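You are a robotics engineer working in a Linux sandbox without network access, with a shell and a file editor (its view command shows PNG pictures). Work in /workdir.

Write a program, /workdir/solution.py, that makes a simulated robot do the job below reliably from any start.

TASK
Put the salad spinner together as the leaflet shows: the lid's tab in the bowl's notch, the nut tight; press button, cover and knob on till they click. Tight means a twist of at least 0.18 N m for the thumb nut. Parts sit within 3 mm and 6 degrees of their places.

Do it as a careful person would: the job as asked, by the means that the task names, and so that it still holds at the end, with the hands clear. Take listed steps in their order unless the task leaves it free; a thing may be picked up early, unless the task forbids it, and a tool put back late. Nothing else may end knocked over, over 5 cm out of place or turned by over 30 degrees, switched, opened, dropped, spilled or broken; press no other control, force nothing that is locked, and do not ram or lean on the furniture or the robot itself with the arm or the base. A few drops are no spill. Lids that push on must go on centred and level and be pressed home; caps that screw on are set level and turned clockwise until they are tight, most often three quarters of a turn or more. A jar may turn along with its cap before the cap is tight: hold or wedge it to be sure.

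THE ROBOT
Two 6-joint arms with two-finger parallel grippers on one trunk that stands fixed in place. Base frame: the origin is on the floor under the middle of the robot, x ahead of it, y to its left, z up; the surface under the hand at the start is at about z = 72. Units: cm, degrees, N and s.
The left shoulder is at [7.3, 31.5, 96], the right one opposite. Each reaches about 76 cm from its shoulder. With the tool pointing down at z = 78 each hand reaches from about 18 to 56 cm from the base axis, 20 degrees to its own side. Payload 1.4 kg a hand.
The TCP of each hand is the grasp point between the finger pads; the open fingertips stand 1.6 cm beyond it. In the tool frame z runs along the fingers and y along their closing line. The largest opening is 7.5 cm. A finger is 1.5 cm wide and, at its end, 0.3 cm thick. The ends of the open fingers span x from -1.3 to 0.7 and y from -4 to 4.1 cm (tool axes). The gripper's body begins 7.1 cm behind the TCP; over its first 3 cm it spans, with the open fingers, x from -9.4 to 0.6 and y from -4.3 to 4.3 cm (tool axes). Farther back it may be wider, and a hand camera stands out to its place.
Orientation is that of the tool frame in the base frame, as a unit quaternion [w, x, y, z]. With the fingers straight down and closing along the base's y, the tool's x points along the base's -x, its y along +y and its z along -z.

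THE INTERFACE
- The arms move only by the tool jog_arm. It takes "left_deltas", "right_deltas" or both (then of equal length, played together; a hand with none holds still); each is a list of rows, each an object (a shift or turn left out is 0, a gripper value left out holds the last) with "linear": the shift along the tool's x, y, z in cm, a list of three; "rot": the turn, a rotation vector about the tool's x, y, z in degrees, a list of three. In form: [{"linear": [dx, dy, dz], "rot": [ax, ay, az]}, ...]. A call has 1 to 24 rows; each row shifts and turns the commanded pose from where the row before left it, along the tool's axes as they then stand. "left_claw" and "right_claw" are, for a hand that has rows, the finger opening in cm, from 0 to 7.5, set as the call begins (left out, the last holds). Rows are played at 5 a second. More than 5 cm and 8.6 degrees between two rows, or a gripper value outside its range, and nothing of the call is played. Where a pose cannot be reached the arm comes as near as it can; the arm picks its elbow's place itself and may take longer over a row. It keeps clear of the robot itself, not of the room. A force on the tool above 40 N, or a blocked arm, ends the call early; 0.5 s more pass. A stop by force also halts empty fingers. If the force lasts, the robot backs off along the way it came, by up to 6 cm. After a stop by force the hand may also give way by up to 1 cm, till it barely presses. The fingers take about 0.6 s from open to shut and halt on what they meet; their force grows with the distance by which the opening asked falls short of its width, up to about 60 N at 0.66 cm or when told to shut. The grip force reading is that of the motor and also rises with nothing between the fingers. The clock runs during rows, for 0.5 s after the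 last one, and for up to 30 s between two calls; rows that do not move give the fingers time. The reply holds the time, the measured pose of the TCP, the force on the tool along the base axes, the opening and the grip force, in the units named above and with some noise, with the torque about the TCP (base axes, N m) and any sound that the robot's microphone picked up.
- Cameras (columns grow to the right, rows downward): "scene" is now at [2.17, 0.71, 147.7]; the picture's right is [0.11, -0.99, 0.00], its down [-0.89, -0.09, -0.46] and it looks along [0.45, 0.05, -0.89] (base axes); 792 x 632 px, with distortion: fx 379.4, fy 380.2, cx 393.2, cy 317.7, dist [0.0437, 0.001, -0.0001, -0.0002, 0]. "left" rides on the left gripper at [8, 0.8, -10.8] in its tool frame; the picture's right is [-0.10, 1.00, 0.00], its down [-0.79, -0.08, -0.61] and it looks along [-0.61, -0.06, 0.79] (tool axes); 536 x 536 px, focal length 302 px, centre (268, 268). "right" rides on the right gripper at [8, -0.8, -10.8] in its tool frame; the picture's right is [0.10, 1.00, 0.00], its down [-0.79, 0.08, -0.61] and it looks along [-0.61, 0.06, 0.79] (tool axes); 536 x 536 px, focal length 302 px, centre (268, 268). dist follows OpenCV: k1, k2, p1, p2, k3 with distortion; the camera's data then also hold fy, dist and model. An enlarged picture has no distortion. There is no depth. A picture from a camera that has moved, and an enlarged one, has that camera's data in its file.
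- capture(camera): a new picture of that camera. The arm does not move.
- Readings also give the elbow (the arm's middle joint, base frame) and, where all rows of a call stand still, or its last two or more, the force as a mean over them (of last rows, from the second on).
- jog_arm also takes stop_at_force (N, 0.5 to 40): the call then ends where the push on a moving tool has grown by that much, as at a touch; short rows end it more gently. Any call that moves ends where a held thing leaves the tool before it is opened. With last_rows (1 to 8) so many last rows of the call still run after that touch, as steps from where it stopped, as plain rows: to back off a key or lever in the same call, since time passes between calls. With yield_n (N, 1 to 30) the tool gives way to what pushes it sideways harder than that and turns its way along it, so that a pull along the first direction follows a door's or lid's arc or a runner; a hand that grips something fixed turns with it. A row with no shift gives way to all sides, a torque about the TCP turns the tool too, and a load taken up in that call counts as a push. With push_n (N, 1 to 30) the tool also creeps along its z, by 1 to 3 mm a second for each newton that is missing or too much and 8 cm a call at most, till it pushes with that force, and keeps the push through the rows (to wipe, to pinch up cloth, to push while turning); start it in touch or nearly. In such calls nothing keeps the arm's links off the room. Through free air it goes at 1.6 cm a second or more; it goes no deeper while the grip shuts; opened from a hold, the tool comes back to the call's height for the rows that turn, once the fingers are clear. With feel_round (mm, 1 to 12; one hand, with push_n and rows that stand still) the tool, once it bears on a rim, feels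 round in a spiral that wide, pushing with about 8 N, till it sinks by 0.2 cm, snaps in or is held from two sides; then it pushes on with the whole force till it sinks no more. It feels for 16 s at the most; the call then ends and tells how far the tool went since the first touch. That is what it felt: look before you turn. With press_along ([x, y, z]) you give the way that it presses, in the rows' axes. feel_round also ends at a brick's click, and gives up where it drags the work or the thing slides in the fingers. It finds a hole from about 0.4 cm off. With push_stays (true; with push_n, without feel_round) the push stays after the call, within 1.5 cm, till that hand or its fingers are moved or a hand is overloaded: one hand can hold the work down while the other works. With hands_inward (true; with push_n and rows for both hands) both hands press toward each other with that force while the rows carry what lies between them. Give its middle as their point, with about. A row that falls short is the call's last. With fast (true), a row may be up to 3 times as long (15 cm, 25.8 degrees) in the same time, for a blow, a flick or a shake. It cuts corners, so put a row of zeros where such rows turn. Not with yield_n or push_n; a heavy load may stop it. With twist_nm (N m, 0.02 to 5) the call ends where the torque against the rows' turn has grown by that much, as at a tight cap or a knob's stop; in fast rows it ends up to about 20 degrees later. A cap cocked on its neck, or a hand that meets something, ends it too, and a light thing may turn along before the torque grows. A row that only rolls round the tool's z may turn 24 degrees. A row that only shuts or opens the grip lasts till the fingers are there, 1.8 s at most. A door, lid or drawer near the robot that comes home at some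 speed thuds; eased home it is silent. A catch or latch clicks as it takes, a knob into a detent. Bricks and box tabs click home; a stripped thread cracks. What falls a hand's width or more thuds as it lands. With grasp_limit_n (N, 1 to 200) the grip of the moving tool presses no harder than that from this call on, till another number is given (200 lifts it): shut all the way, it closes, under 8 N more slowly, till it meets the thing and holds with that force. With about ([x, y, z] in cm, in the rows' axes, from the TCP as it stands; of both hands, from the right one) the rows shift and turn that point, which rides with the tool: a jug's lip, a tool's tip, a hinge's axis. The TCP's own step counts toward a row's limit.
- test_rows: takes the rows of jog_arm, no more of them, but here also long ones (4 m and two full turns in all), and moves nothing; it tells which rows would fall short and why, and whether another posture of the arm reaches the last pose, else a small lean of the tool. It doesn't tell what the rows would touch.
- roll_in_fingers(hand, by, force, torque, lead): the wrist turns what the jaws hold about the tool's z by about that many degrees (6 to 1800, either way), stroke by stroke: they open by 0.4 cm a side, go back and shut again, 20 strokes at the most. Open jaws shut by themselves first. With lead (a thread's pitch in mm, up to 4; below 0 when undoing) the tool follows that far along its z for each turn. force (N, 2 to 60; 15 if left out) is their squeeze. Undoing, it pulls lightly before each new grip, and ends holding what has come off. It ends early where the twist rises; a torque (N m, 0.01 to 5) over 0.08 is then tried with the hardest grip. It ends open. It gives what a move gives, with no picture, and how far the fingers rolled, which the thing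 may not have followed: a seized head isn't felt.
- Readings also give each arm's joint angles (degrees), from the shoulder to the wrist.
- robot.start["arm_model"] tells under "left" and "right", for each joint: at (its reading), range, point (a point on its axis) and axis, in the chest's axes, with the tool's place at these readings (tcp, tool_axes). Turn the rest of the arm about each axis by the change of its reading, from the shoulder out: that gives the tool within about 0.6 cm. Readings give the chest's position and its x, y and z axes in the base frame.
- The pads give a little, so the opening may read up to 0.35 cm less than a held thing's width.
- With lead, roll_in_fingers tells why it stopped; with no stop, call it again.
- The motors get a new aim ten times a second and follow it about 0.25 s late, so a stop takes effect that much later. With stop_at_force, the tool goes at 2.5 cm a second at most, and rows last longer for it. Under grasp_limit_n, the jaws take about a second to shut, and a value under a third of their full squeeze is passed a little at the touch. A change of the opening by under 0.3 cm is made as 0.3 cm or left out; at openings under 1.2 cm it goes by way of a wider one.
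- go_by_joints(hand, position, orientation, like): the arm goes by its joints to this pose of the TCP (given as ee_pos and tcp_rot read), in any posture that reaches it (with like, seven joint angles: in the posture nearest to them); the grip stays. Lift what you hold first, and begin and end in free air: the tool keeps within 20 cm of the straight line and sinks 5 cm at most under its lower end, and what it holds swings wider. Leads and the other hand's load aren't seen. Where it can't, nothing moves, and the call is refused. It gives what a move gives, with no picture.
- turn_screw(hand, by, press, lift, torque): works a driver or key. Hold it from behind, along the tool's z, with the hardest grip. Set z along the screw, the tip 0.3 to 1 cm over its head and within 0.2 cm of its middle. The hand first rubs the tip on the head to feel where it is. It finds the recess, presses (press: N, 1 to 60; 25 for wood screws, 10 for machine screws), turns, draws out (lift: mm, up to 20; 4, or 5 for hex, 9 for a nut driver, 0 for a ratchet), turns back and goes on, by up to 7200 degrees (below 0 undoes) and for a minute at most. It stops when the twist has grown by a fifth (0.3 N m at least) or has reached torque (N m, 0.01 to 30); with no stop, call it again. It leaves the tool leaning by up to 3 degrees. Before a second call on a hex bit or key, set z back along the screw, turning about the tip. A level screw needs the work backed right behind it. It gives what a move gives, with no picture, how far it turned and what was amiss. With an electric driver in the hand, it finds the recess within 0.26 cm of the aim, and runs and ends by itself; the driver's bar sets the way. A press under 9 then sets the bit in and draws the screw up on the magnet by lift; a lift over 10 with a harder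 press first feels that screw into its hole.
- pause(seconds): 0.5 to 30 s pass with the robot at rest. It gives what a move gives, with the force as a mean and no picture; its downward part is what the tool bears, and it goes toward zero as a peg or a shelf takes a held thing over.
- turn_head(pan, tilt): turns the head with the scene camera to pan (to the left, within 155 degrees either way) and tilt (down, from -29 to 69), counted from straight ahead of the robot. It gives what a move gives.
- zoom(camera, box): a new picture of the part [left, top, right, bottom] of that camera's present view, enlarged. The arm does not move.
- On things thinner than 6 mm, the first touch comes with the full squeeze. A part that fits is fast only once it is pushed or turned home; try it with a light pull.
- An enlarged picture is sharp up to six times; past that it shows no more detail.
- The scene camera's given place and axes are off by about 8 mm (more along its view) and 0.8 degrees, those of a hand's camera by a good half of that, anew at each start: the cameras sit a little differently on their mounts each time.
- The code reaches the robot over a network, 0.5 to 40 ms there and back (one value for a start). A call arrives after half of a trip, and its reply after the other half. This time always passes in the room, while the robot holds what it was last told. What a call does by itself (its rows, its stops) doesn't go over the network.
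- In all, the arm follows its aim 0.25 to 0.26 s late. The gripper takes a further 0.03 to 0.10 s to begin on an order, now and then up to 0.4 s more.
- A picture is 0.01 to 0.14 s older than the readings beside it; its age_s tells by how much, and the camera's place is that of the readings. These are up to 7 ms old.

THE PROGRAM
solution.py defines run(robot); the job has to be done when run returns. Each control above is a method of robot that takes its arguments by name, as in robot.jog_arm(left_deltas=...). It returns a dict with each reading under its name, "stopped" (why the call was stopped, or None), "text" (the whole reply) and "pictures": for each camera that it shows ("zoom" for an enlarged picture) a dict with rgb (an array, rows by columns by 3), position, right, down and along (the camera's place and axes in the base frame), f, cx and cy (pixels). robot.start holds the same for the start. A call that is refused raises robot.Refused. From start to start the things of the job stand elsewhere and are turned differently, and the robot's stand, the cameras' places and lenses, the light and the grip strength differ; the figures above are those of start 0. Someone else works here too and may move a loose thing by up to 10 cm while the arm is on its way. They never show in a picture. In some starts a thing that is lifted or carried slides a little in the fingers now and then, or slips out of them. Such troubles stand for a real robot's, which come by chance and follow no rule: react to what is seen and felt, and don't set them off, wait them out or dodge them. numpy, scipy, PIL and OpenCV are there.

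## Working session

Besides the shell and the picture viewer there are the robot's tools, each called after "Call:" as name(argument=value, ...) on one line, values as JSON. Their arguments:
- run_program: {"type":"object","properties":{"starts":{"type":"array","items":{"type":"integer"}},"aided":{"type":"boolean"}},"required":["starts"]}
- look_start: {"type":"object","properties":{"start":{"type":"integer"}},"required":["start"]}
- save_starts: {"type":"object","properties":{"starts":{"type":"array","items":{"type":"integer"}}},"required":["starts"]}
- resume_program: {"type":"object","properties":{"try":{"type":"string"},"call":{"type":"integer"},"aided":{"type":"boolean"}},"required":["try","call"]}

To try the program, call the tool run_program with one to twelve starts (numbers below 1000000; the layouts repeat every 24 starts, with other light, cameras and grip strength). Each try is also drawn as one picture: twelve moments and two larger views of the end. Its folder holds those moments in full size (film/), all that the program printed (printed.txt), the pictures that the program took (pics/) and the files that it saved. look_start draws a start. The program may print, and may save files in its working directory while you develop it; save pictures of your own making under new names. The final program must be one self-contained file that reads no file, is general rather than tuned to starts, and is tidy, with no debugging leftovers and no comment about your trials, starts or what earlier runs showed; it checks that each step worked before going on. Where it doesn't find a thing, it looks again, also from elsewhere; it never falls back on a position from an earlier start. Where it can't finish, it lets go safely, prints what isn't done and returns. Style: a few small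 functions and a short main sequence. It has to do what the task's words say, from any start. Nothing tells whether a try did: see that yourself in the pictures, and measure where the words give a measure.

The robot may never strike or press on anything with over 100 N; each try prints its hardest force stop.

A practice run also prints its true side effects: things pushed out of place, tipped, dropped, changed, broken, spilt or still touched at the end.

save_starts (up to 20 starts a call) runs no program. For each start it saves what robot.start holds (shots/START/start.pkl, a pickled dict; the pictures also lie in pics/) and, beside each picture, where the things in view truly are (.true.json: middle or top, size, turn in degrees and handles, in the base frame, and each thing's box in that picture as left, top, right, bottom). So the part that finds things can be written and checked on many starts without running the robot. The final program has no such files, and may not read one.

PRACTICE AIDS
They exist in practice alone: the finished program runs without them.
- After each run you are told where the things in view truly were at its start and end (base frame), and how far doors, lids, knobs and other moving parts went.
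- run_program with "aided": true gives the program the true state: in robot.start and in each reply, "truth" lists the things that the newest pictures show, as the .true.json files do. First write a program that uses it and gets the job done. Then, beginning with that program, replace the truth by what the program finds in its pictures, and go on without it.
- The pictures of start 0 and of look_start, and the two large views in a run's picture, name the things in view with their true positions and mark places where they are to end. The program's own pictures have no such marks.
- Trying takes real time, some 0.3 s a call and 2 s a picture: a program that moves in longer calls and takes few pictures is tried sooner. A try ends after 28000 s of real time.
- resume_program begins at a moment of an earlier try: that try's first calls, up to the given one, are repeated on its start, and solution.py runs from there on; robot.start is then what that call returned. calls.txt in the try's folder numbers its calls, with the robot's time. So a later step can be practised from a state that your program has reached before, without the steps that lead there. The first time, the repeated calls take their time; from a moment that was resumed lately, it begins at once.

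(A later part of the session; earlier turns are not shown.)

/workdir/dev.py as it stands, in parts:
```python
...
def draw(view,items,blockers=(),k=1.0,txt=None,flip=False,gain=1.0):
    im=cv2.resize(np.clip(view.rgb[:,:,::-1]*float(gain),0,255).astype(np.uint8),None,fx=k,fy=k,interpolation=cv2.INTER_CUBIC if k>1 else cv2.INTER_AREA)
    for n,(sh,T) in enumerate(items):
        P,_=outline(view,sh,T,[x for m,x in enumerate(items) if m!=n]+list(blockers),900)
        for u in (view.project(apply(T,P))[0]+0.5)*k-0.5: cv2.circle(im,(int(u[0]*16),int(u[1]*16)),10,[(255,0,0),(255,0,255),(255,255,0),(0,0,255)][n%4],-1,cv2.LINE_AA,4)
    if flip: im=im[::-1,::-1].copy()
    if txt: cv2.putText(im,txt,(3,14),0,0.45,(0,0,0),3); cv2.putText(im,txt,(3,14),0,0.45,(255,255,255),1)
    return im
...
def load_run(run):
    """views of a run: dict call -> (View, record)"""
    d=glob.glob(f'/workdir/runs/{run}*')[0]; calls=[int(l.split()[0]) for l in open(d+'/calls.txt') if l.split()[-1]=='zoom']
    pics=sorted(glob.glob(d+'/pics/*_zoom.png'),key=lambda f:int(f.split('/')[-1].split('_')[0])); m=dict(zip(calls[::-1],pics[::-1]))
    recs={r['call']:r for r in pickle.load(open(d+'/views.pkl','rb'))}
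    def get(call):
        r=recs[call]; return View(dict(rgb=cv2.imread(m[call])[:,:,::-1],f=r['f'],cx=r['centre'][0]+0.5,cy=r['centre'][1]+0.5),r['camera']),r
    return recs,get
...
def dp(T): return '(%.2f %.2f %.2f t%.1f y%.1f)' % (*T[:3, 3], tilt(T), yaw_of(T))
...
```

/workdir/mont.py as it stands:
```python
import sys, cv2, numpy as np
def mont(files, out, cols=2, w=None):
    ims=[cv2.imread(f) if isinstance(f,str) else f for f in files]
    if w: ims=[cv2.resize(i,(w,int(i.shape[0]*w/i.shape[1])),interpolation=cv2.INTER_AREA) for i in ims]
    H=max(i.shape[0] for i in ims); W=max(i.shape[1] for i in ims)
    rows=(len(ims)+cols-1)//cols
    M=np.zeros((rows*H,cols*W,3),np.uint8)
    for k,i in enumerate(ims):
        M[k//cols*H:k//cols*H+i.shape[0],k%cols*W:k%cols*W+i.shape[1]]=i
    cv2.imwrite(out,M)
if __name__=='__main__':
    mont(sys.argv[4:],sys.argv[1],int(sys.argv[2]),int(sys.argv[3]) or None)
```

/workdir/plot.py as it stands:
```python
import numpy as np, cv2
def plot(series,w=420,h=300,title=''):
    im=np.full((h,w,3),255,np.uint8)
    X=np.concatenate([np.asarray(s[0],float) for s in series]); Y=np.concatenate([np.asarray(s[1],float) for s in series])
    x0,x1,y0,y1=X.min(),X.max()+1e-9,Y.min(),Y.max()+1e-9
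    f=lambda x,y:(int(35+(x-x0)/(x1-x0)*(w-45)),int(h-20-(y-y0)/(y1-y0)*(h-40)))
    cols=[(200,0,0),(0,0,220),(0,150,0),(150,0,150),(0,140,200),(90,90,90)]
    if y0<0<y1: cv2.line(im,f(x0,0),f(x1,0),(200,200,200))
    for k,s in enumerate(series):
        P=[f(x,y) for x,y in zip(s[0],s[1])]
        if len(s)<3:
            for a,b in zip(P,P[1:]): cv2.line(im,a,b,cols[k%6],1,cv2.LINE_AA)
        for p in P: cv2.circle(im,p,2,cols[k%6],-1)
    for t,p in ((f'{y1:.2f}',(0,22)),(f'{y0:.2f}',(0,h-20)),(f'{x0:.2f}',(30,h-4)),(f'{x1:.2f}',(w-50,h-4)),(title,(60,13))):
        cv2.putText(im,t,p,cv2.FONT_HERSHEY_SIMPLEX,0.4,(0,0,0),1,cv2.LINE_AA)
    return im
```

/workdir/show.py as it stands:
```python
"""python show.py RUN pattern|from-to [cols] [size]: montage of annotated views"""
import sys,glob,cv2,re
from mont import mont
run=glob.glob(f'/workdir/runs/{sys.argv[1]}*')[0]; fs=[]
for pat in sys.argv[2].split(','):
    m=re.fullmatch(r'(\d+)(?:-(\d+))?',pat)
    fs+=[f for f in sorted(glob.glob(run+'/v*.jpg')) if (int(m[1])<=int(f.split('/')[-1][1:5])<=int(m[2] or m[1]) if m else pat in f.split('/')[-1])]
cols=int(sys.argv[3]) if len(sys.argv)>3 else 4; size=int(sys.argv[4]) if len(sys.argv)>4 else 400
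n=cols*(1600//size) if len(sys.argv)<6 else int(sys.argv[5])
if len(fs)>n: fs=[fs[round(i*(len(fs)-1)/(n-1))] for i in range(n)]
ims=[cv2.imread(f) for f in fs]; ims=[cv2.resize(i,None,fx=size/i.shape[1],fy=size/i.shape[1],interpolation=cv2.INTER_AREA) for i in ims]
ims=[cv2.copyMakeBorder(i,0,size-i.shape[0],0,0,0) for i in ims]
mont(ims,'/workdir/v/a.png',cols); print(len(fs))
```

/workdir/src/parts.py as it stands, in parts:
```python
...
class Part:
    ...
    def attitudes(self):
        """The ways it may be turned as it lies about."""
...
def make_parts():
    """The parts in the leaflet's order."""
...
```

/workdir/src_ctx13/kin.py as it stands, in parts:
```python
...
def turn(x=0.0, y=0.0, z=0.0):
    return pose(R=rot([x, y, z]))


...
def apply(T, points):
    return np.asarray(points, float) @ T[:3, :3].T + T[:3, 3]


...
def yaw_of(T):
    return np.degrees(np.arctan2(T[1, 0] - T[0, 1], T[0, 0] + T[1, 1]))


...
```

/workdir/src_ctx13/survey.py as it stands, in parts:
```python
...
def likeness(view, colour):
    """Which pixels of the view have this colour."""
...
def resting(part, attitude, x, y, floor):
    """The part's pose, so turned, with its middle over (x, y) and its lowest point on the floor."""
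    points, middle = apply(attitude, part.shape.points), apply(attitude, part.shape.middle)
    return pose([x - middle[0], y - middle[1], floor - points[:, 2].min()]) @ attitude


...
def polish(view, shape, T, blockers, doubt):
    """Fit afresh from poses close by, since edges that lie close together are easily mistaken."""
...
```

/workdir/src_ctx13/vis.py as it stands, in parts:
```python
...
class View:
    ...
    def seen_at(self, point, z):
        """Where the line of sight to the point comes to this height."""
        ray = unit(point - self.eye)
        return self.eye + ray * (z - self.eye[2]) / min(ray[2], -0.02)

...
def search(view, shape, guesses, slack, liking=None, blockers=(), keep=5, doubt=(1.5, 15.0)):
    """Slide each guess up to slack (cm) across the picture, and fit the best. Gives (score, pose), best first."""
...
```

```bash
cd /workdir; n=$(grep -n "checkpoint cover" runs/063_start156/log.txt | cut -d: -f1); tail -n +$n runs/063_start156/log.txt | grep -v -E " step | peck " | cut -c1-210 | head -120
```

```text
 614  699 == checkpoint cover real 973 cpu 146
 615  699   track lid 0.79 [-0.14 -0.04 -0.   -0.18 -0.   -0.17]
 616  699   refind crank 0.89 (41.16 -44.72 72.68 t0.9 y79.4)
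 616  699   swivel False 0 0 (54.77 7.01 82.32 t0.0 y-89.8)
 617  699   plan crank right to (36.75 1.80 72.80 t0.0 y-150.0) cost 3.08 q [-15.59  44.73   6.14 -54.78  -1.16 -27.15] [ 54.27  47.88  -0.8  -50.06  -0.93  33.6 ] grip [ 5.4  -0.17  2.64]
 621  708   sight crank 0.89 (40.34 -44.91 72.68 t0.3 y79.7) [-0.94 -0.06  0.23  0.36  1.08  0.3 ]
 625  713   sight crank 0.88 (40.29 -45.14 72.64 t0.4 y79.5) [-0.05 -0.23 -0.04 -0.1   0.06 -0.15]
 629  716   sight crank 0.85 (40.32 -45.02 72.62 t0.4 y79.6) [ 0.04  0.12 -0.02  0.17  0.06  0.02]
 631  717   at grip [-0.07  0.01 -0.01  0.62 -0.13 -0.65]
 633  721   gripped 0.65 want 0.80 [-0.1   0.05 -0.09  0.6  -0.05 -0.58]
 634  722    REPLY jog_arm ['stopped in row 2 (right hand): the held thing left the tool; the commanded pose is now the measured one']
 634  722   MISHAP crank the right arm stopped in row 2 (right hand): the held thing left the tool; the commanded pose is now the measured one
 635  723    REPLY jog_arm ['stopped in row 2 (right hand): the held thing left the tool; the commanded pose is now the measured one']
 635  723   MISHAP clearing the right arm stopped in row 2 (right hand): the held thing left the tool; the commanded pose is now the measured one
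 643  733   track lid 0.79 [-0.   -0.   -0.   -0.18  0.    0.  ]
 644  733   refind crank 0.41 (42.28 -44.44 73.96 t2.0 y75.3)
 646  733   find crank [ 34.2 -59.7  73.2] 0.65 (31.58 -64.11 71.01 t89.9 y74.3)
 647  733   find crank [ 43.5 -62.1  73.2] 0.41 (46.92 -59.28 76.88 t157.5 y-61.0)
 648  733   find crank [ 44.1 -46.2  73.2] 0.56 (41.93 -44.72 74.62 t30.1 y54.1)
 649  733   find crank [49.5  4.5 73.2] 0.39 (47.27 4.09 74.98 t17.3 y-41.0)
 649  733   swivel False 0 0 (54.77 7.01 82.32 t0.0 y-89.8)
 650  733   plan crank right to (37.10 -0.05 73.39 t25.0 y-180.0) cost 8.78 q [-33.04  53.67  -3.4  -44.49 -16.64  22.65] [  40.42   33.03   43.1  -116.15   35.43   34.89] grip [5.5  0.81 1.92]
 654  749   sight crank 0.66 (30.21 -61.75 75.50 t81.9 y84.1) [-0.06 -0.31  1.11  4.17 -8.26  5.57]
 658  754   sight crank 0.57 (30.92 -63.23 74.46 t71.3 y84.0) [  0.71  -1.49  -1.04  -0.65 -10.62   0.39]
 664  759   sight crank 0.51 (30.94 -63.34 73.95 t62.2 y89.2) [ 0.02 -0.11 -0.51  4.7  -9.06  2.08]
 668  763   at grip [ 0.15 -0.1   0.03  1.82 -1.95 -0.02]
 670  766   gripped 0.00 want 0.80 [ 0.14 -0.11  0.01  1.81 -1.91 -0.04]
 670  766   MISHAP crank the fingers missed it
 677  774   track lid 0.79 [-0.   -0.   -0.   -0.18 -0.   -0.01]
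 678  774   refind crank 0.64 (30.96 -63.13 74.14 t69.2 y83.4)
 680  774   find crank [ 34.2 -59.7  73.2] 0.64 (31.59 -64.11 70.99 t90.0 y74.7)
 681  774   find crank [ 43.5 -62.1  73.2] 0.40 (46.89 -59.14 76.91 t158.7 y-73.1)
 682  774   find crank [ 44.1 -46.2  73.2] 0.57 (41.92 -44.71 74.64 t29.9 y54.3)
 683  774   find crank [49.5  4.5 73.2] 0.38 (46.44 4.14 76.27 t17.9 y-41.4)
 684  774   find crank [41.7 46.8 73.2] 0.37 (39.79 49.78 71.89 t17.2 y-86.7)
 684  774   swivel False 0 0 (54.77 7.01 82.32 t0.0 y-89.8)
 685  774   plan crank right to (37.10 -0.05 73.39 t25.0 y-180.0) cost 9.48 q [-33.12  53.77  -3.61 -44.26 -16.43  22.89] [  40.42   33.03   43.1  -116.15   35.43   34.89] grip [5.5  0.81 1.92]
 689  790   sight crank 0.68 (30.10 -61.73 75.97 t81.9 y85.4) [-0.18 -0.28  1.61  5.13 -8.42  5.49]
 693  795   sight crank 0.52 (30.56 -62.50 75.60 t71.3 y90.0) [  0.46  -0.77  -0.37   3.92 -10.55   1.51]
 699  800   sight crank 0.54 (30.14 -62.75 75.01 t63.6 y89.6) [-0.42 -0.25 -0.59 -0.36 -7.74 -0.1 ]
 702  804   at grip [-0.05  0.   -0.02  1.13 -2.69  0.09]
 704  807   gripped 0.00 want 0.80 [ 0.   -0.01 -0.04  1.25 -2.83  0.04]
 704  807   MISHAP crank the fingers missed it
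 711  815   track lid 0.79 [-0.    0.   -0.   -0.18 -0.   -0.  ]
 712  815   refind crank 0.49 (30.30 -62.76 75.07 t48.4 y85.4)
 714  815   find crank [ 34.2 -59.7  73.2] 0.65 (31.18 -63.28 72.09 t89.7 y75.7)
 715  815   find crank [ 43.5 -62.1  73.2] 0.41 (45.69 -57.30 78.95 t157.1 y-67.3)
 716  815   find crank [ 44.1 -46.2  73.2] 0.57 (42.12 -44.92 74.27 t29.5 y54.7)
 717  815   find crank [49.5  4.5 73.2] 0.39 (45.62 4.14 77.63 t20.2 y-41.2)
 717  815   swivel False 0 0 (54.77 7.01 82.32 t0.0 y-89.8)
 718  815   plan crank right to (37.10 0.39 72.92 t5.0 y-180.0) cost 9.48 q [-31.05  76.33 -39.1  -11.3  -22.79  15.1 ] [  40.04   33.17   43.48 -116.45   35.66   35.27] grip [5.5  0.84 2.33]
 722  830   sight crank 0.58 (30.56 -62.00 75.06 t93.9 y86.1) [ 0.23 -0.47  0.77  5.71  3.98  4.67]
 726  835   sight crank 0.61 (31.14 -62.16 75.24 t97.1 y84.0) [ 0.59 -0.16  0.18 -2.39  3.2   0.6 ]
 732  840   sight crank 0.69 (31.32 -62.17 74.92 t104.2 y85.1) [ 0.17 -0.01 -0.31  1.36  7.12 -0.53]
 733  842    REPLY go_by_joints ['stopped (right hand): the force on the tool passed its limit at 52 N (the readings are from after the stop); the commanded pose is now the measured one']
 733  842   MISHAP crank the right arm stopped (right hand): the force on the tool passed its limit at 52 N (the readings are from after the stop); the commanded pose is now the measured one
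 736  847   track lid 0.79 [-0.    0.   -0.   -0.18 -0.    0.02]
 737  847   refind crank 0.64 (30.86 -62.18 72.96 t90.2 y84.9)
 739  847   find crank [ 34.2 -59.7  73.2] 0.65 (30.78 -62.48 73.17 t89.4 y75.3)
 740  847   find crank [ 43.5 -62.1  73.2] 0.41 (46.84 -59.01 76.99 t159.3 y-78.3)
 741  847   find crank [ 44.1 -46.2  73.2] 0.49 (42.01 -44.93 74.24 t20.6 y60.0)
 742  847   find crank [49.5  4.5 73.2] 0.38 (47.27 4.12 74.96 t16.9 y-41.3)
 742  847   swivel False 0 0 (54.77 7.01 82.32 t0.0 y-89.8)
 743  847   plan crank right to (37.10 0.39 72.92 t5.0 y-180.0) cost 10.01 q [-31.03  75.84 -38.3  -11.99 -22.96  14.94] [  40.04   33.17   43.48 -116.45   35.66   35.27] grip [5.5  0.84 2.33]
 747  862   sight crank 0.34 (30.31 -64.13 72.99 t91.5 y75.2) [-0.01 -2.57 -1.34 -0.29  2.17  0.4 ]
 747  862   MISHAP crank it is not where it was
 750  869   track lid 0.79 [ 0.   -0.   -0.   -0.18  0.   -0.02]
 751  869   refind crank 0.65 (30.72 -62.47 73.32 t89.1 y71.5)
 753  869   find crank [ 34.2 -59.7  73.2] 0.64 (30.75 -62.44 73.23 t89.4 y75.4)
 754  869   find crank [ 43.5 -62.1  73.2] 0.40 (46.88 -58.90 76.94 t159.1 y-69.9)
 755  869   find crank [ 44.1 -46.2  73.2] 0.57 (42.17 -44.98 74.18 t28.8 y56.0)
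 756  869   find crank [49.5  4.5 73.2] 0.38 (45.62 4.15 77.64 t20.3 y-41.4)
 756  869   swivel False 0 0 (54.77 7.01 82.32 t0.0 y-89.8)
 757  869   plan crank right to (37.10 0.39 72.92 t5.0 y-180.0) cost 10.72 q [-31.04  75.87 -38.36 -11.96 -22.94  15.02] [  40.04   33.17   43.48 -116.45   35.66   35.27] grip [5.5  0.84 2.33]
 761  884   sight crank 0.30 (30.56 -61.65 76.82 t90.8 y70.8) [ 0.23 -0.07  2.49 -4.41  1.87 -0.  ]
 761  884   MISHAP crank it is not where it was
 764  890   track lid 0.79 [ 0.    0.   -0.   -0.17  0.    0.01]
 765  890   refind crank 0.65 (30.74 -62.47 73.27 t89.1 y72.3)
 767  890   find crank [ 34.2 -59.7  73.2] 0.65 (30.72 -62.42 73.33 t89.3 y73.2)
 768  890   find crank [ 43.5 -62.1  73.2] 0.41 (47.15 -59.21 76.53 t155.9 y-34.6)
 769  890   find crank [ 44.1 -46.2  73.2] 0.48 (41.98 -44.91 74.28 t21.0 y59.6)
 770  890   find crank [49.5  4.5 73.2] 0.39 (47.28 4.09 74.98 t17.3 y-41.1)
 770  890   swivel False 0 0 (54.77 7.01 82.32 t0.0 y-89.8)
 771  890   plan crank right to (37.10 0.39 72.92 t5.0 y-180.0) cost 11.26 q [-30.8   75.45 -37.45 -12.68 -23.81  13.48] [  40.04   33.17   43.48 -116.45   35.66   35.27] grip [5.5  0.84 2.33]
 775  904   sight crank 0.56 (30.37 -61.99 73.66 t92.3 y78.3) [ 0.1  -0.49 -0.84 -0.59  3.01  5.87]
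 779  910   sight crank 0.59 (30.72 -61.77 74.78 t94.1 y80.3) [ 0.35  0.22  1.13  1.94  1.87 -0.03]
 784  914   sight crank 0.58 (31.08 -61.84 75.85 t94.8 y79.2) [ 0.36 -0.07  1.07 -0.82  0.72 -0.25]
 788  917   at grip [ 0.15  0.    0.19 -2.18  1.37  0.82]
 790  921   gripped 0.00 want 0.80 [ 0.09 -0.02  0.1  -2.26  1.52  0.87]
 790  921   MISHAP crank the fingers missed it
 797  930   track lid 0.79 [ 0.   -0.   -0.   -0.18  0.   -0.01]
 798  930   refind crank 0.64 (30.85 -62.72 72.97 t89.5 y72.7)
 800  930   find crank [ 34.2 -59.7  73.2] 0.65 (31.59 -64.11 70.99 t90.0 y74.7)
 801  930   find crank [ 43.5 -62.1  73.2] 0.42 (46.24 -58.23 78.00 t157.8 y-72.6)
 802  930   find crank [ 44.1 -46.2  73.2] 0.57 (41.92 -44.72 74.64 t29.9 y54.3)
 803  930   find crank [49.5  4.5 73.2] 0.38 (45.63 4.07 77.70 t21.2 y-40.6)
 804  930   find crank [42.  46.8 73.2] 0.37 (39.31 49.08 72.93 t16.9 y-86.8)
 804  930   swivel False 0 0 (54.77 7.01 82.32 t0.0 y-89.8)
 805  930   plan crank right to (37.10 -0.15 73.50 t30.0 y-180.0) cost 12.86 q [-33.88  49.33   3.2  -51.41 -14.26  24.82] [  40.44   32.94   43.08 -116.05   35.42   34.87] grip [5.5  0.84 1.85]
 809  945   sight crank 0.35 (30.91 -63.69 73.91 t87.0 y78.4) [ 0.63 -2.25 -0.45  0.46 -3.06  3.11]
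 809  945   MISHAP crank it is not where it was
 812  950   track lid 0.79 [-0.    0.   -0.   -0.18 -0.    0.  ]
 813  950   refind crank 0.65 (31.12 -63.27 72.24 t89.5 y71.3)
 815  950   find crank [ 34.2 -59.7  73.2] 0.64 (30.85 -62.21 72.97 t90.1 y84.1)
 816  950   find crank [ 43.5 -62.1  73.2] 0.40 (46.92 -59.08 76.88 t158.1 y-63.1)
 817  950   find crank [ 44.1 -46.2  73.2] 0.49 (41.98 -44.91 74.28 t20.8 y59.7)
 818  950   find crank [49.5  4.5 73.2] 0.38 (47.28 4.10 74.95 t16.8 y-41.2)
 818  950   swivel False 0 0 (54.77 7.01 82.32 t0.0 y-89.8)
 819  950   plan crank right to (37.01 0.43 73.58 t30.0 y-165.0) cost 13.10 q [-30.57  46.55  10.13 -59.35 -21.56  23.98] [  39.43   30.78   43.75 -113.97   36.02   35.88] grip [5.72 0.81 1.85]
 823  963   sight crank 0.59 (31.11 -63.51 74.38 t75.7 y83.2) [  0.6   -2.02   0.51  -4.23 -14.3    2.49]
 827  969   sight crank 0.53 (30.86 -63.39 73.83 t63.7 y84.2) [ -0.25   0.12  -0.55   0.98 -11.94   0.41]
 833  973   sight crank 0.44 (30.98 -63.42 73.30 t49.9 y88.3) [  0.12  -0.03  -0.53   3.28 -13.8    2.36]
 833  973   MISHAP crank it is not where it was
 836  978   track lid 0.79 [-0.    0.   -0.   -0.18 -0.    0.01]
 837  978   refind crank 0.73 (31.77 -64.35 71.97 t68.9 y75.5)
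 837  978   swivel False 0 0 (54.77 7.01 82.32 t0.0 y-89.8)
 838  978   plan crank right to (37.20 0.32 73.47 t10.0 y180.0) cost 9.83 q [-37.52  67.55 -30.88 -16.75  -3.69  42.81] [ 40.64  39.28  18.63 -68.8   38.41  74.4 ] grip [5.07 0.75 2.49]
 842  988   sight crank 0.55 (29.99 -62.55 75.40 t84.7 y76.6) [-0.72 -0.39  0.73  1.15 15.82  0.26]
 843  992   MISHAP crank the right arm cannot reach there
 845  997   STOPPED no way was found to mount the crank
```

```bash
cd /workdir && python show.py 063_start156 629-660 4 320; ls runs/063_start156/v06[2-6]*
```

```text
9
runs/063_start156/v0621_sight_crank.jpg
runs/063_start156/v0625_sight_crank.jpg
runs/063_start156/v0629_sight_crank.jpg
runs/063_start156/v0643_track_lid.jpg
runs/063_start156/v0644_refind_crank.jpg
runs/063_start156/v0646_find_crank.jpg
runs/063_start156/v0647_find_crank.jpg
runs/063_start156/v0648_find_crank.jpg
runs/063_start156/v0649_find_crank.jpg
runs/063_start156/v0654_sight_crank.jpg
runs/063_start156/v0658_sight_crank.jpg
runs/063_start156/v0664_sight_crank.jpg
```

View /workdir/v/a.png

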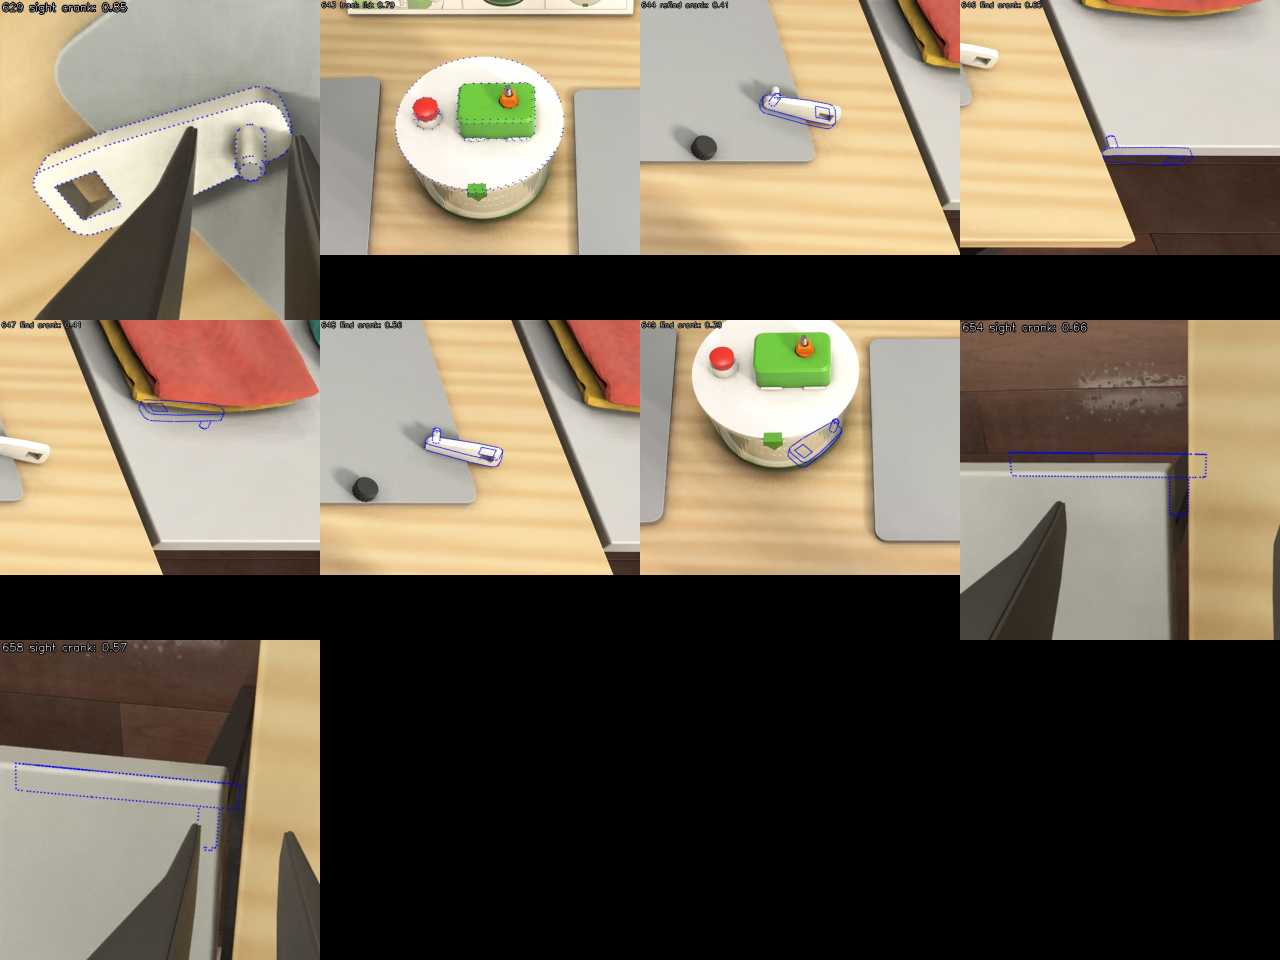

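```bash
cd /workdir && cat dev.py | head -60; cat an61.py | head -40; ls runs | grep -c start; df -h . | tail -1
```

```text
import pickle,sys,glob,json,time,os
_src=lambda *n:exec(compile(''.join(open(f'/workdir/src/{k}.py').read() for k in n),'src','exec'),globals())
_src('kin','vis')
from mont import mont
from plot import plot
np.set_printoptions(precision=2,suppress=True,linewidth=200)
def draw(view,items,blockers=(),k=1.0,txt=None,flip=False,gain=1.0):
    im=cv2.resize(np.clip(view.rgb[:,:,::-1]*float(gain),0,255).astype(np.uint8),None,fx=k,fy=k,interpolation=cv2.INTER_CUBIC if k>1 else cv2.INTER_AREA)
    for n,(sh,T) in enumerate(items):
        P,_=outline(view,sh,T,[x for m,x in enumerate(items) if m!=n]+list(blockers),900)
        for u in (view.project(apply(T,P))[0]+0.5)*k-0.5: cv2.circle(im,(int(u[0]*16),int(u[1]*16)),10,[(255,0,0),(255,0,255),(255,255,0),(0,0,255)][n%4],-1,cv2.LINE_AA,4)
    if flip: im=im[::-1,::-1].copy()
    if txt: cv2.putText(im,txt,(3,14),0,0.45,(0,0,0),3); cv2.putText(im,txt,(3,14),0,0.45,(255,255,255),1)
    return im
def surveys(): return {int(f.split('start')[1].split('/')[0]):pickle.load(open(f,'rb')) for f in sorted(glob.glob('/workdir/runs/01[012]_start*/log.pkl'))}

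NAMES={'bowl':'spinner bowl','basket':'spinner basket','drive plate':'drive plate','lid':'spinner lid','bush':'bearing bush','small gear':'small gear','large gear':'large gear','button':'brake button','cover':'gear cover','crank':'crank arm','nut':'thumb nut','knob':'crank knob'}
ORI={'crank':(-2.6,0,-1.3),'lid':(0,0.2,-2.25),'drive plate':(0,0,-1.55)}
def true_poses(n,t):
    o=pose(ORI.get(n,(0,0,-t['size'][2]/2))); y=t.get('yaw',-90)
    if not t.get('tilt'): return [pose(t['centre'])@turn(z=y)@o]
    out=[]
    for a in range(0,360,15):
        R=turn(z=a)@turn(y=t['tilt']); b=np.arange(0,360,2.0)
        e=[abs(wrap(np.degrees(np.arctan2(*(R@turn(z=k))[1::-1,0]))-y)) for k in b]
        out.append(pose(t['centre'])@R@turn(z=b[np.argmin(e)])@o)
    return out
def load_run(run):
    """views of a run: dict call -> (View, record)"""
    d=glob.glob(f'/workdir/runs/{run}*')[0]; calls=[int(l.split()[0]) for l in open(d+'/calls.txt') if l.split()[-1]=='zoom']
    pics=sorted(glob.glob(d+'/pics/*_zoom.png'),key=lambda f:int(f.split('/')[-1].split('_')[0])); m=dict(zip(calls[::-1],pics[::-1]))
    recs={r['call']:r for r in pickle.load(open(d+'/views.pkl','rb'))}
    def get(call):
        r=recs[call]; return View(dict(rgb=cv2.imread(m[call])[:,:,::-1],f=r['f'],cx=r['centre'][0]+0.5,cy=r['centre'][1]+0.5),r['camera']),r
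    return recs,get
def state(run,name): return pickle.load(open(glob.glob(f'/workdir/runs/{run}*/ck_{name}.pkl')[0],'rb'))
def dp(T): return '(%.2f %.2f %.2f t%.1f y%.1f)' % (*T[:3, 3], tilt(T), yaw_of(T))
_src('models','parts','survey','arm','plan')
from dev import *
import sys
parts=make_parts()
for run in sys.argv[1:]:
    recs,get=load_run(run); last=-99; line=''
    for call,r in sorted(recs.items()):
        lab=r['name']
        if not lab.startswith('sight'): continue
        name=lab[6:].split(':')[0]
        if name not in TWINS or name=='lid': continue
        view,_=get(call); part=parts[name]; T=r['items'][0][1]
        a=min(r['arms'],key=lambda a:np.linalg.norm(a[0][:3,3]-view.eye))
        hand=[(Hand(a[1],0.08),a[0])]+[(SHAPES[n],P) for n,P in r['blockers'] if n]
        s=np.array([fit(view,part.shape,T@turn(z=k),hand,(6,3,1.8),(0.3,8),1500)[0] for k in TWINS[name]])
        if call>last+6: print(line); line='%s %d %s t%.0f: '%(run[:3]+run[9:],call,name,tilt(T))
        last=call
        line+=' | y%.0f %.2f %+.2f'%(wrap(yaw_of(T),part.period),s[0],s[0]-s[1:].max())
    print(line,flush=True)
176
/dev/vda        252G   18G   64G  23% /
```

```bash
cd /workdir && cat > an67.py <<'E'
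from dev import *
parts=make_parts(); part=parts['crank']
recs,get=load_run('063_start156')
view,r=get(648); spot=np.array([44.1,-46.2,73.2])
guesses=[]
for attitude in part.attitudes():
    level = apply(resting(part, attitude, 0, 0, 72.4), part.shape.middle)[2]
    guesses.append(resting(part, attitude, *view.seen_at(spot, level)[:2], 72.4))
print(len(guesses))
fits=search(view,part.shape,guesses,3.7,likeness(view,'white'),(),10,(0.5,15))
for s,T in fits: print('%.2f'%s,dp(T))
ims=[]
for g in guesses[:24]:
    if 50<yaw_of(g)<100:
        for lk in (None,likeness(view,'white')):
            s,T=search(view,part.shape,[g],3.7,lk,(),1,(0.5,15))[0]; s2,T2=polish(view,part.shape,T,(),(0.5,15)); print(dp(g),'%.2f'%s,dp(T),'%.2f'%s2,dp(T2))
        ims.append(draw(view,[(part.shape,T2)],k=1.5)[300:700,350:850])
cv2.imwrite('v/a.png',np.vstack([np.hstack(ims[:2]),np.hstack([ims[2],np.dstack([likeness(view,'white').astype(np.uint8)*255]*3)[130:530,150:650]])]))
E
python an67.py
```

```text
288
0.50 (42.00 -44.92 74.26 t21.3 y59.4)
0.48 (41.49 -44.01 76.17 t160.9 y-113.7)
0.48 (42.50 -45.28 73.59 t23.1 y68.4)
0.46 (41.81 -44.78 74.50 t18.2 y61.6)
0.46 (42.18 -44.94 74.81 t173.9 y-96.6)
0.43 (43.11 -45.41 72.45 t2.3 y74.5)
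0.28 (43.17 -45.61 73.40 t84.8 y62.7)
0.28 (41.98 -44.78 74.24 t95.7 y65.4)
0.26 (44.35 -40.21 74.09 t95.1 y-122.0)
0.24 (42.43 -45.22 73.81 t85.0 y85.7)
0.04 (40.99 -45.95 72.29 t0.2 y0.3)
(42.53 -48.14 72.40 t0.0 y60.0) 0.24 (42.75 -45.66 72.66 t5.7 y59.8) 0.29 (45.03 -48.38 68.38 t16.0 y51.9)
(42.53 -48.14 72.40 t0.0 y60.0) 0.23 (42.84 -45.72 72.65 t5.2 y61.1) 0.27 (42.36 -45.06 73.81 t10.3 y62.0)
(43.15 -48.40 72.40 t0.0 y75.0) 0.39 (43.21 -45.45 72.27 t2.4 y76.1) 0.44 (43.70 -46.11 71.38 t5.7 y72.7)
(43.15 -48.40 72.40 t0.0 y75.0) 0.43 (43.11 -45.41 72.45 t2.3 y74.5) 0.43 (43.69 -46.10 71.38 t5.6 y72.6)
(43.83 -48.49 72.40 t0.0 y90.0) 0.26 (43.45 -45.79 72.73 t5.7 y82.3) 0.38 (43.24 -45.68 73.32 t22.0 y72.6)
(43.83 -48.49 72.40 t0.0 y90.0) 0.23 (44.80 -46.46 73.17 t13.6 y86.5) 0.36 (44.96 -46.92 72.23 t27.3 y82.6)
```

View /workdir/v/a.png

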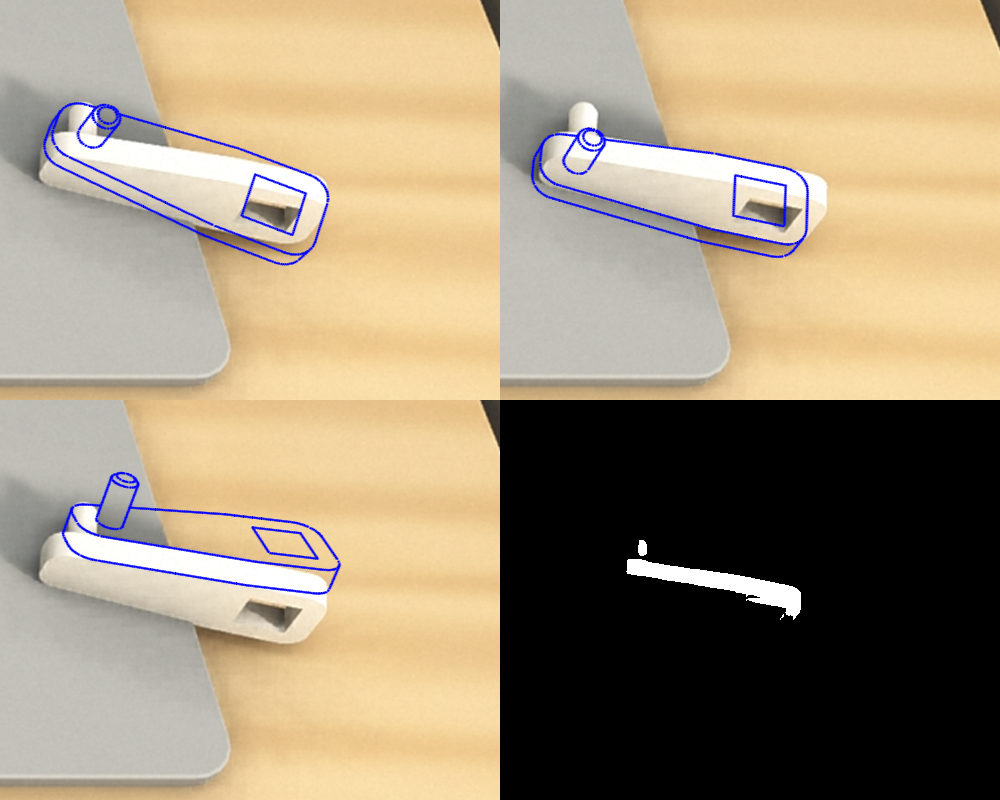

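```bash
cd /workdir && cat > an67.py <<'E'
from dev import *
parts=make_parts(); part=parts['crank']
recs,get=load_run('063_start156')
view,r=get(648); spot=np.array([44.1,-46.2,73.2])
def G(attitude):
    level = apply(resting(part, attitude, 0, 0, 72.4), part.shape.middle)[2]
    return resting(part, attitude, *view.seen_at(spot, level)[:2], 72.4)
best=(0,None)
for spin in (90,97,83):
  for a in range(-40,20,5):
    g=G(turn(z=a)@turn(y=90)@turn(z=spin))
    s,T=search(view,part.shape,[g],3.7,likeness(view,'white'),(),1,(0.5,15))[0]; s2,T2=polish(view,part.shape,T,(),(0.5,15)); print(spin,a,dp(g),'%.2f'%s,dp(T),'%.2f'%s2,dp(T2))
    best=max(best,(s2,T2),key=first)
T=best[1]; print(T[:3,:3])
cv2.imwrite('v/a.png',draw(view,[(part.shape,T)],k=1.5)[300:700,350:850])
E
python an67.py
```

```text
90 -40 (41.10 -46.99 73.80 t90.0 y50.0) 0.20 (42.04 -44.61 74.26 t88.5 y53.9) 0.21 (43.35 -46.25 71.60 t88.9 y65.0)
90 -35 (41.22 -47.22 73.80 t90.0 y55.0) 0.23 (41.98 -44.64 74.23 t88.9 y56.4) 0.30 (40.75 -43.25 76.73 t96.2 y59.6)
90 -30 (41.35 -47.43 73.80 t90.0 y60.0) 0.28 (41.98 -44.77 74.25 t95.7 y65.2) 0.31 (41.99 -44.73 74.23 t98.2 y65.9)
90 -25 (41.50 -47.64 73.80 t90.0 y65.0) 0.33 (41.56 -47.77 73.92 t90.6 y66.0) 0.34 (41.56 -47.50 74.02 t90.2 y63.5)
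90 -20 (41.66 -47.83 73.80 t90.0 y70.0) 0.89 (42.11 -44.91 74.25 t89.6 y68.4) 0.89 (42.09 -44.90 74.28 t89.6 y68.4)
90 -15 (41.84 -48.01 73.80 t90.0 y75.0) 0.89 (42.11 -44.91 74.25 t89.6 y68.5) 0.89 (42.09 -44.90 74.28 t89.6 y68.4)
90 -10 (42.04 -48.17 73.80 t90.0 y80.0) 0.89 (42.10 -44.91 74.25 t89.6 y68.6) 0.89 (42.09 -44.90 74.28 t89.6 y68.5)
90 -5 (42.25 -48.31 73.80 t90.0 y85.0) 0.89 (42.09 -44.89 74.29 t89.6 y68.9) 0.89 (42.05 -44.85 74.35 t89.6 y68.9)
90 0 (42.47 -48.43 73.80 t90.0 y90.0) 0.24 (42.37 -45.22 73.80 t87.2 y86.2) 0.33 (42.15 -45.03 74.15 t86.6 y72.9)
90 5 (42.70 -48.54 73.80 t90.0 y95.0) 0.18 (43.06 -45.66 74.11 t89.3 y94.6) 0.19 (43.07 -45.65 74.24 t89.4 y91.9)
90 10 (42.94 -48.62 73.80 t90.0 y100.0) 0.19 (42.24 -45.66 73.57 t95.1 y95.8) 0.27 (42.12 -45.34 73.78 t92.3 y84.0)
90 15 (43.19 -48.68 73.80 t90.0 y105.0) 0.14 (43.01 -48.69 73.54 t83.5 y104.6) 0.14 (43.07 -48.64 73.38 t82.9 y108.2)
97 -40 (40.90 -46.73 73.87 t90.0 y57.0) 0.14 (40.75 -44.10 73.85 t90.5 y54.8) 0.17 (40.56 -43.76 73.88 t88.2 y45.5)
97 -35 (41.01 -46.96 73.87 t90.0 y62.0) 0.21 (41.70 -44.39 74.12 t87.0 y64.4) 0.24 (42.94 -45.88 71.69 t89.8 y69.4)
97 -30 (41.14 -47.18 73.87 t90.0 y67.0) 0.28 (41.88 -44.67 74.36 t94.0 y70.3) 0.89 (42.04 -44.84 74.38 t89.5 y69.0)
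97 -25 (41.29 -47.38 73.87 t90.0 y72.0) 0.29 (41.89 -44.68 74.36 t94.7 y71.0) 0.89 (42.01 -44.81 74.43 t89.6 y69.3)
97 -20 (41.45 -47.57 73.87 t90.0 y77.0) 0.32 (41.48 -47.67 74.06 t90.8 y75.7) 0.33 (40.18 -46.10 76.51 t91.0 y71.2)
97 -15 (41.63 -47.75 73.87 t90.0 y82.0) 0.88 (41.95 -44.74 74.54 t89.5 y70.3) 0.89 (41.99 -44.79 74.46 t89.5 y69.4)
97 -10 (41.83 -47.91 73.87 t90.0 y87.0) 0.88 (41.95 -44.73 74.55 t89.5 y70.4) 0.89 (41.99 -44.79 74.47 t89.5 y69.5)
97 -5 (42.04 -48.05 73.87 t90.0 y92.0) 0.88 (41.94 -44.73 74.55 t89.6 y70.5) 0.89 (41.99 -44.79 74.47 t89.5 y69.5)
97 0 (42.26 -48.17 73.87 t90.0 y97.0) 0.25 (42.17 -45.14 74.01 t89.0 y91.9) 0.89 (41.99 -44.79 74.47 t89.5 y69.4)
97 5 (42.49 -48.28 73.87 t90.0 y102.0) 0.21 (42.59 -45.23 73.97 t92.9 y102.6) 0.24 (42.60 -45.24 73.97 t90.9 y101.1)
97 10 (42.73 -48.36 73.87 t90.0 y107.0) 0.17 (43.00 -45.36 74.14 t89.5 y104.6) 0.18 (42.95 -45.52 74.44 t89.6 y96.9)
97 15 (42.97 -48.42 73.87 t90.0 y112.0) 0.14 (42.79 -48.32 73.66 t86.9 y110.8) 0.15 (42.70 -48.07 73.72 t87.2 y104.4)
83 -40 (41.14 -46.99 74.08 t90.0 y43.0) 0.25 (41.80 -44.52 74.53 t90.7 y42.7) 0.29 (41.96 -44.67 74.40 t97.4 y55.3)
83 -35 (41.25 -47.22 74.08 t90.0 y48.0) 0.26 (41.87 -44.60 74.44 t94.7 y50.2) 0.89 (42.16 -44.98 74.14 t89.7 y67.7)
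83 -30 (41.38 -47.44 74.08 t90.0 y53.0) 0.33 (41.44 -47.57 74.16 t89.7 y55.1) 0.42 (39.10 -44.19 78.77 t91.1 y55.3)
83 -25 (41.52 -47.64 74.08 t90.0 y58.0) 0.89 (42.12 -44.93 74.22 t89.5 y67.9) 0.89 (42.12 -44.93 74.23 t89.6 y68.1)
83 -20 (41.69 -47.83 74.08 t90.0 y63.0) 0.89 (42.14 -44.95 74.19 t89.6 y67.8) 0.89 (42.13 -44.94 74.21 t89.6 y68.0)
83 -15 (41.87 -48.01 74.08 t90.0 y68.0) 0.89 (42.12 -44.93 74.22 t89.6 y68.1) 0.89 (42.10 -44.90 74.27 t89.6 y68.2)
83 -10 (42.06 -48.17 74.08 t90.0 y73.0) 0.89 (42.10 -44.91 74.26 t89.6 y68.4) 0.89 (42.09 -44.90 74.28 t89.6 y68.5)
83 -5 (42.27 -48.31 74.08 t90.0 y78.0) 0.31 (42.10 -45.02 74.15 t89.4 y72.0) 0.89 (42.11 -44.91 74.25 t89.7 y68.4)
83 0 (42.49 -48.43 74.08 t90.0 y83.0) 0.21 (42.72 -45.09 74.33 t90.0 y78.6) 0.23 (42.61 -45.09 74.51 t89.1 y70.3)
83 5 (42.72 -48.54 74.08 t90.0 y88.0) 0.18 (43.02 -45.57 74.33 t89.3 y86.6) 0.19 (42.94 -45.54 74.25 t88.0 y86.1)
83 10 (42.96 -48.62 74.08 t90.0 y93.0) 0.16 (42.70 -48.42 73.88 t85.6 y88.2) 0.17 (43.92 -49.50 71.51 t85.2 y84.1)
83 15 (43.20 -48.68 74.08 t90.0 y98.0) 0.16 (41.99 -46.03 72.89 t79.9 y102.4) 0.19 (43.79 -48.18 69.21 t76.4 y103.4)
[[ 0.3   0.02  0.95]
 [ 0.95  0.07 -0.3 ]
 [-0.07  1.    0.01]]
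```

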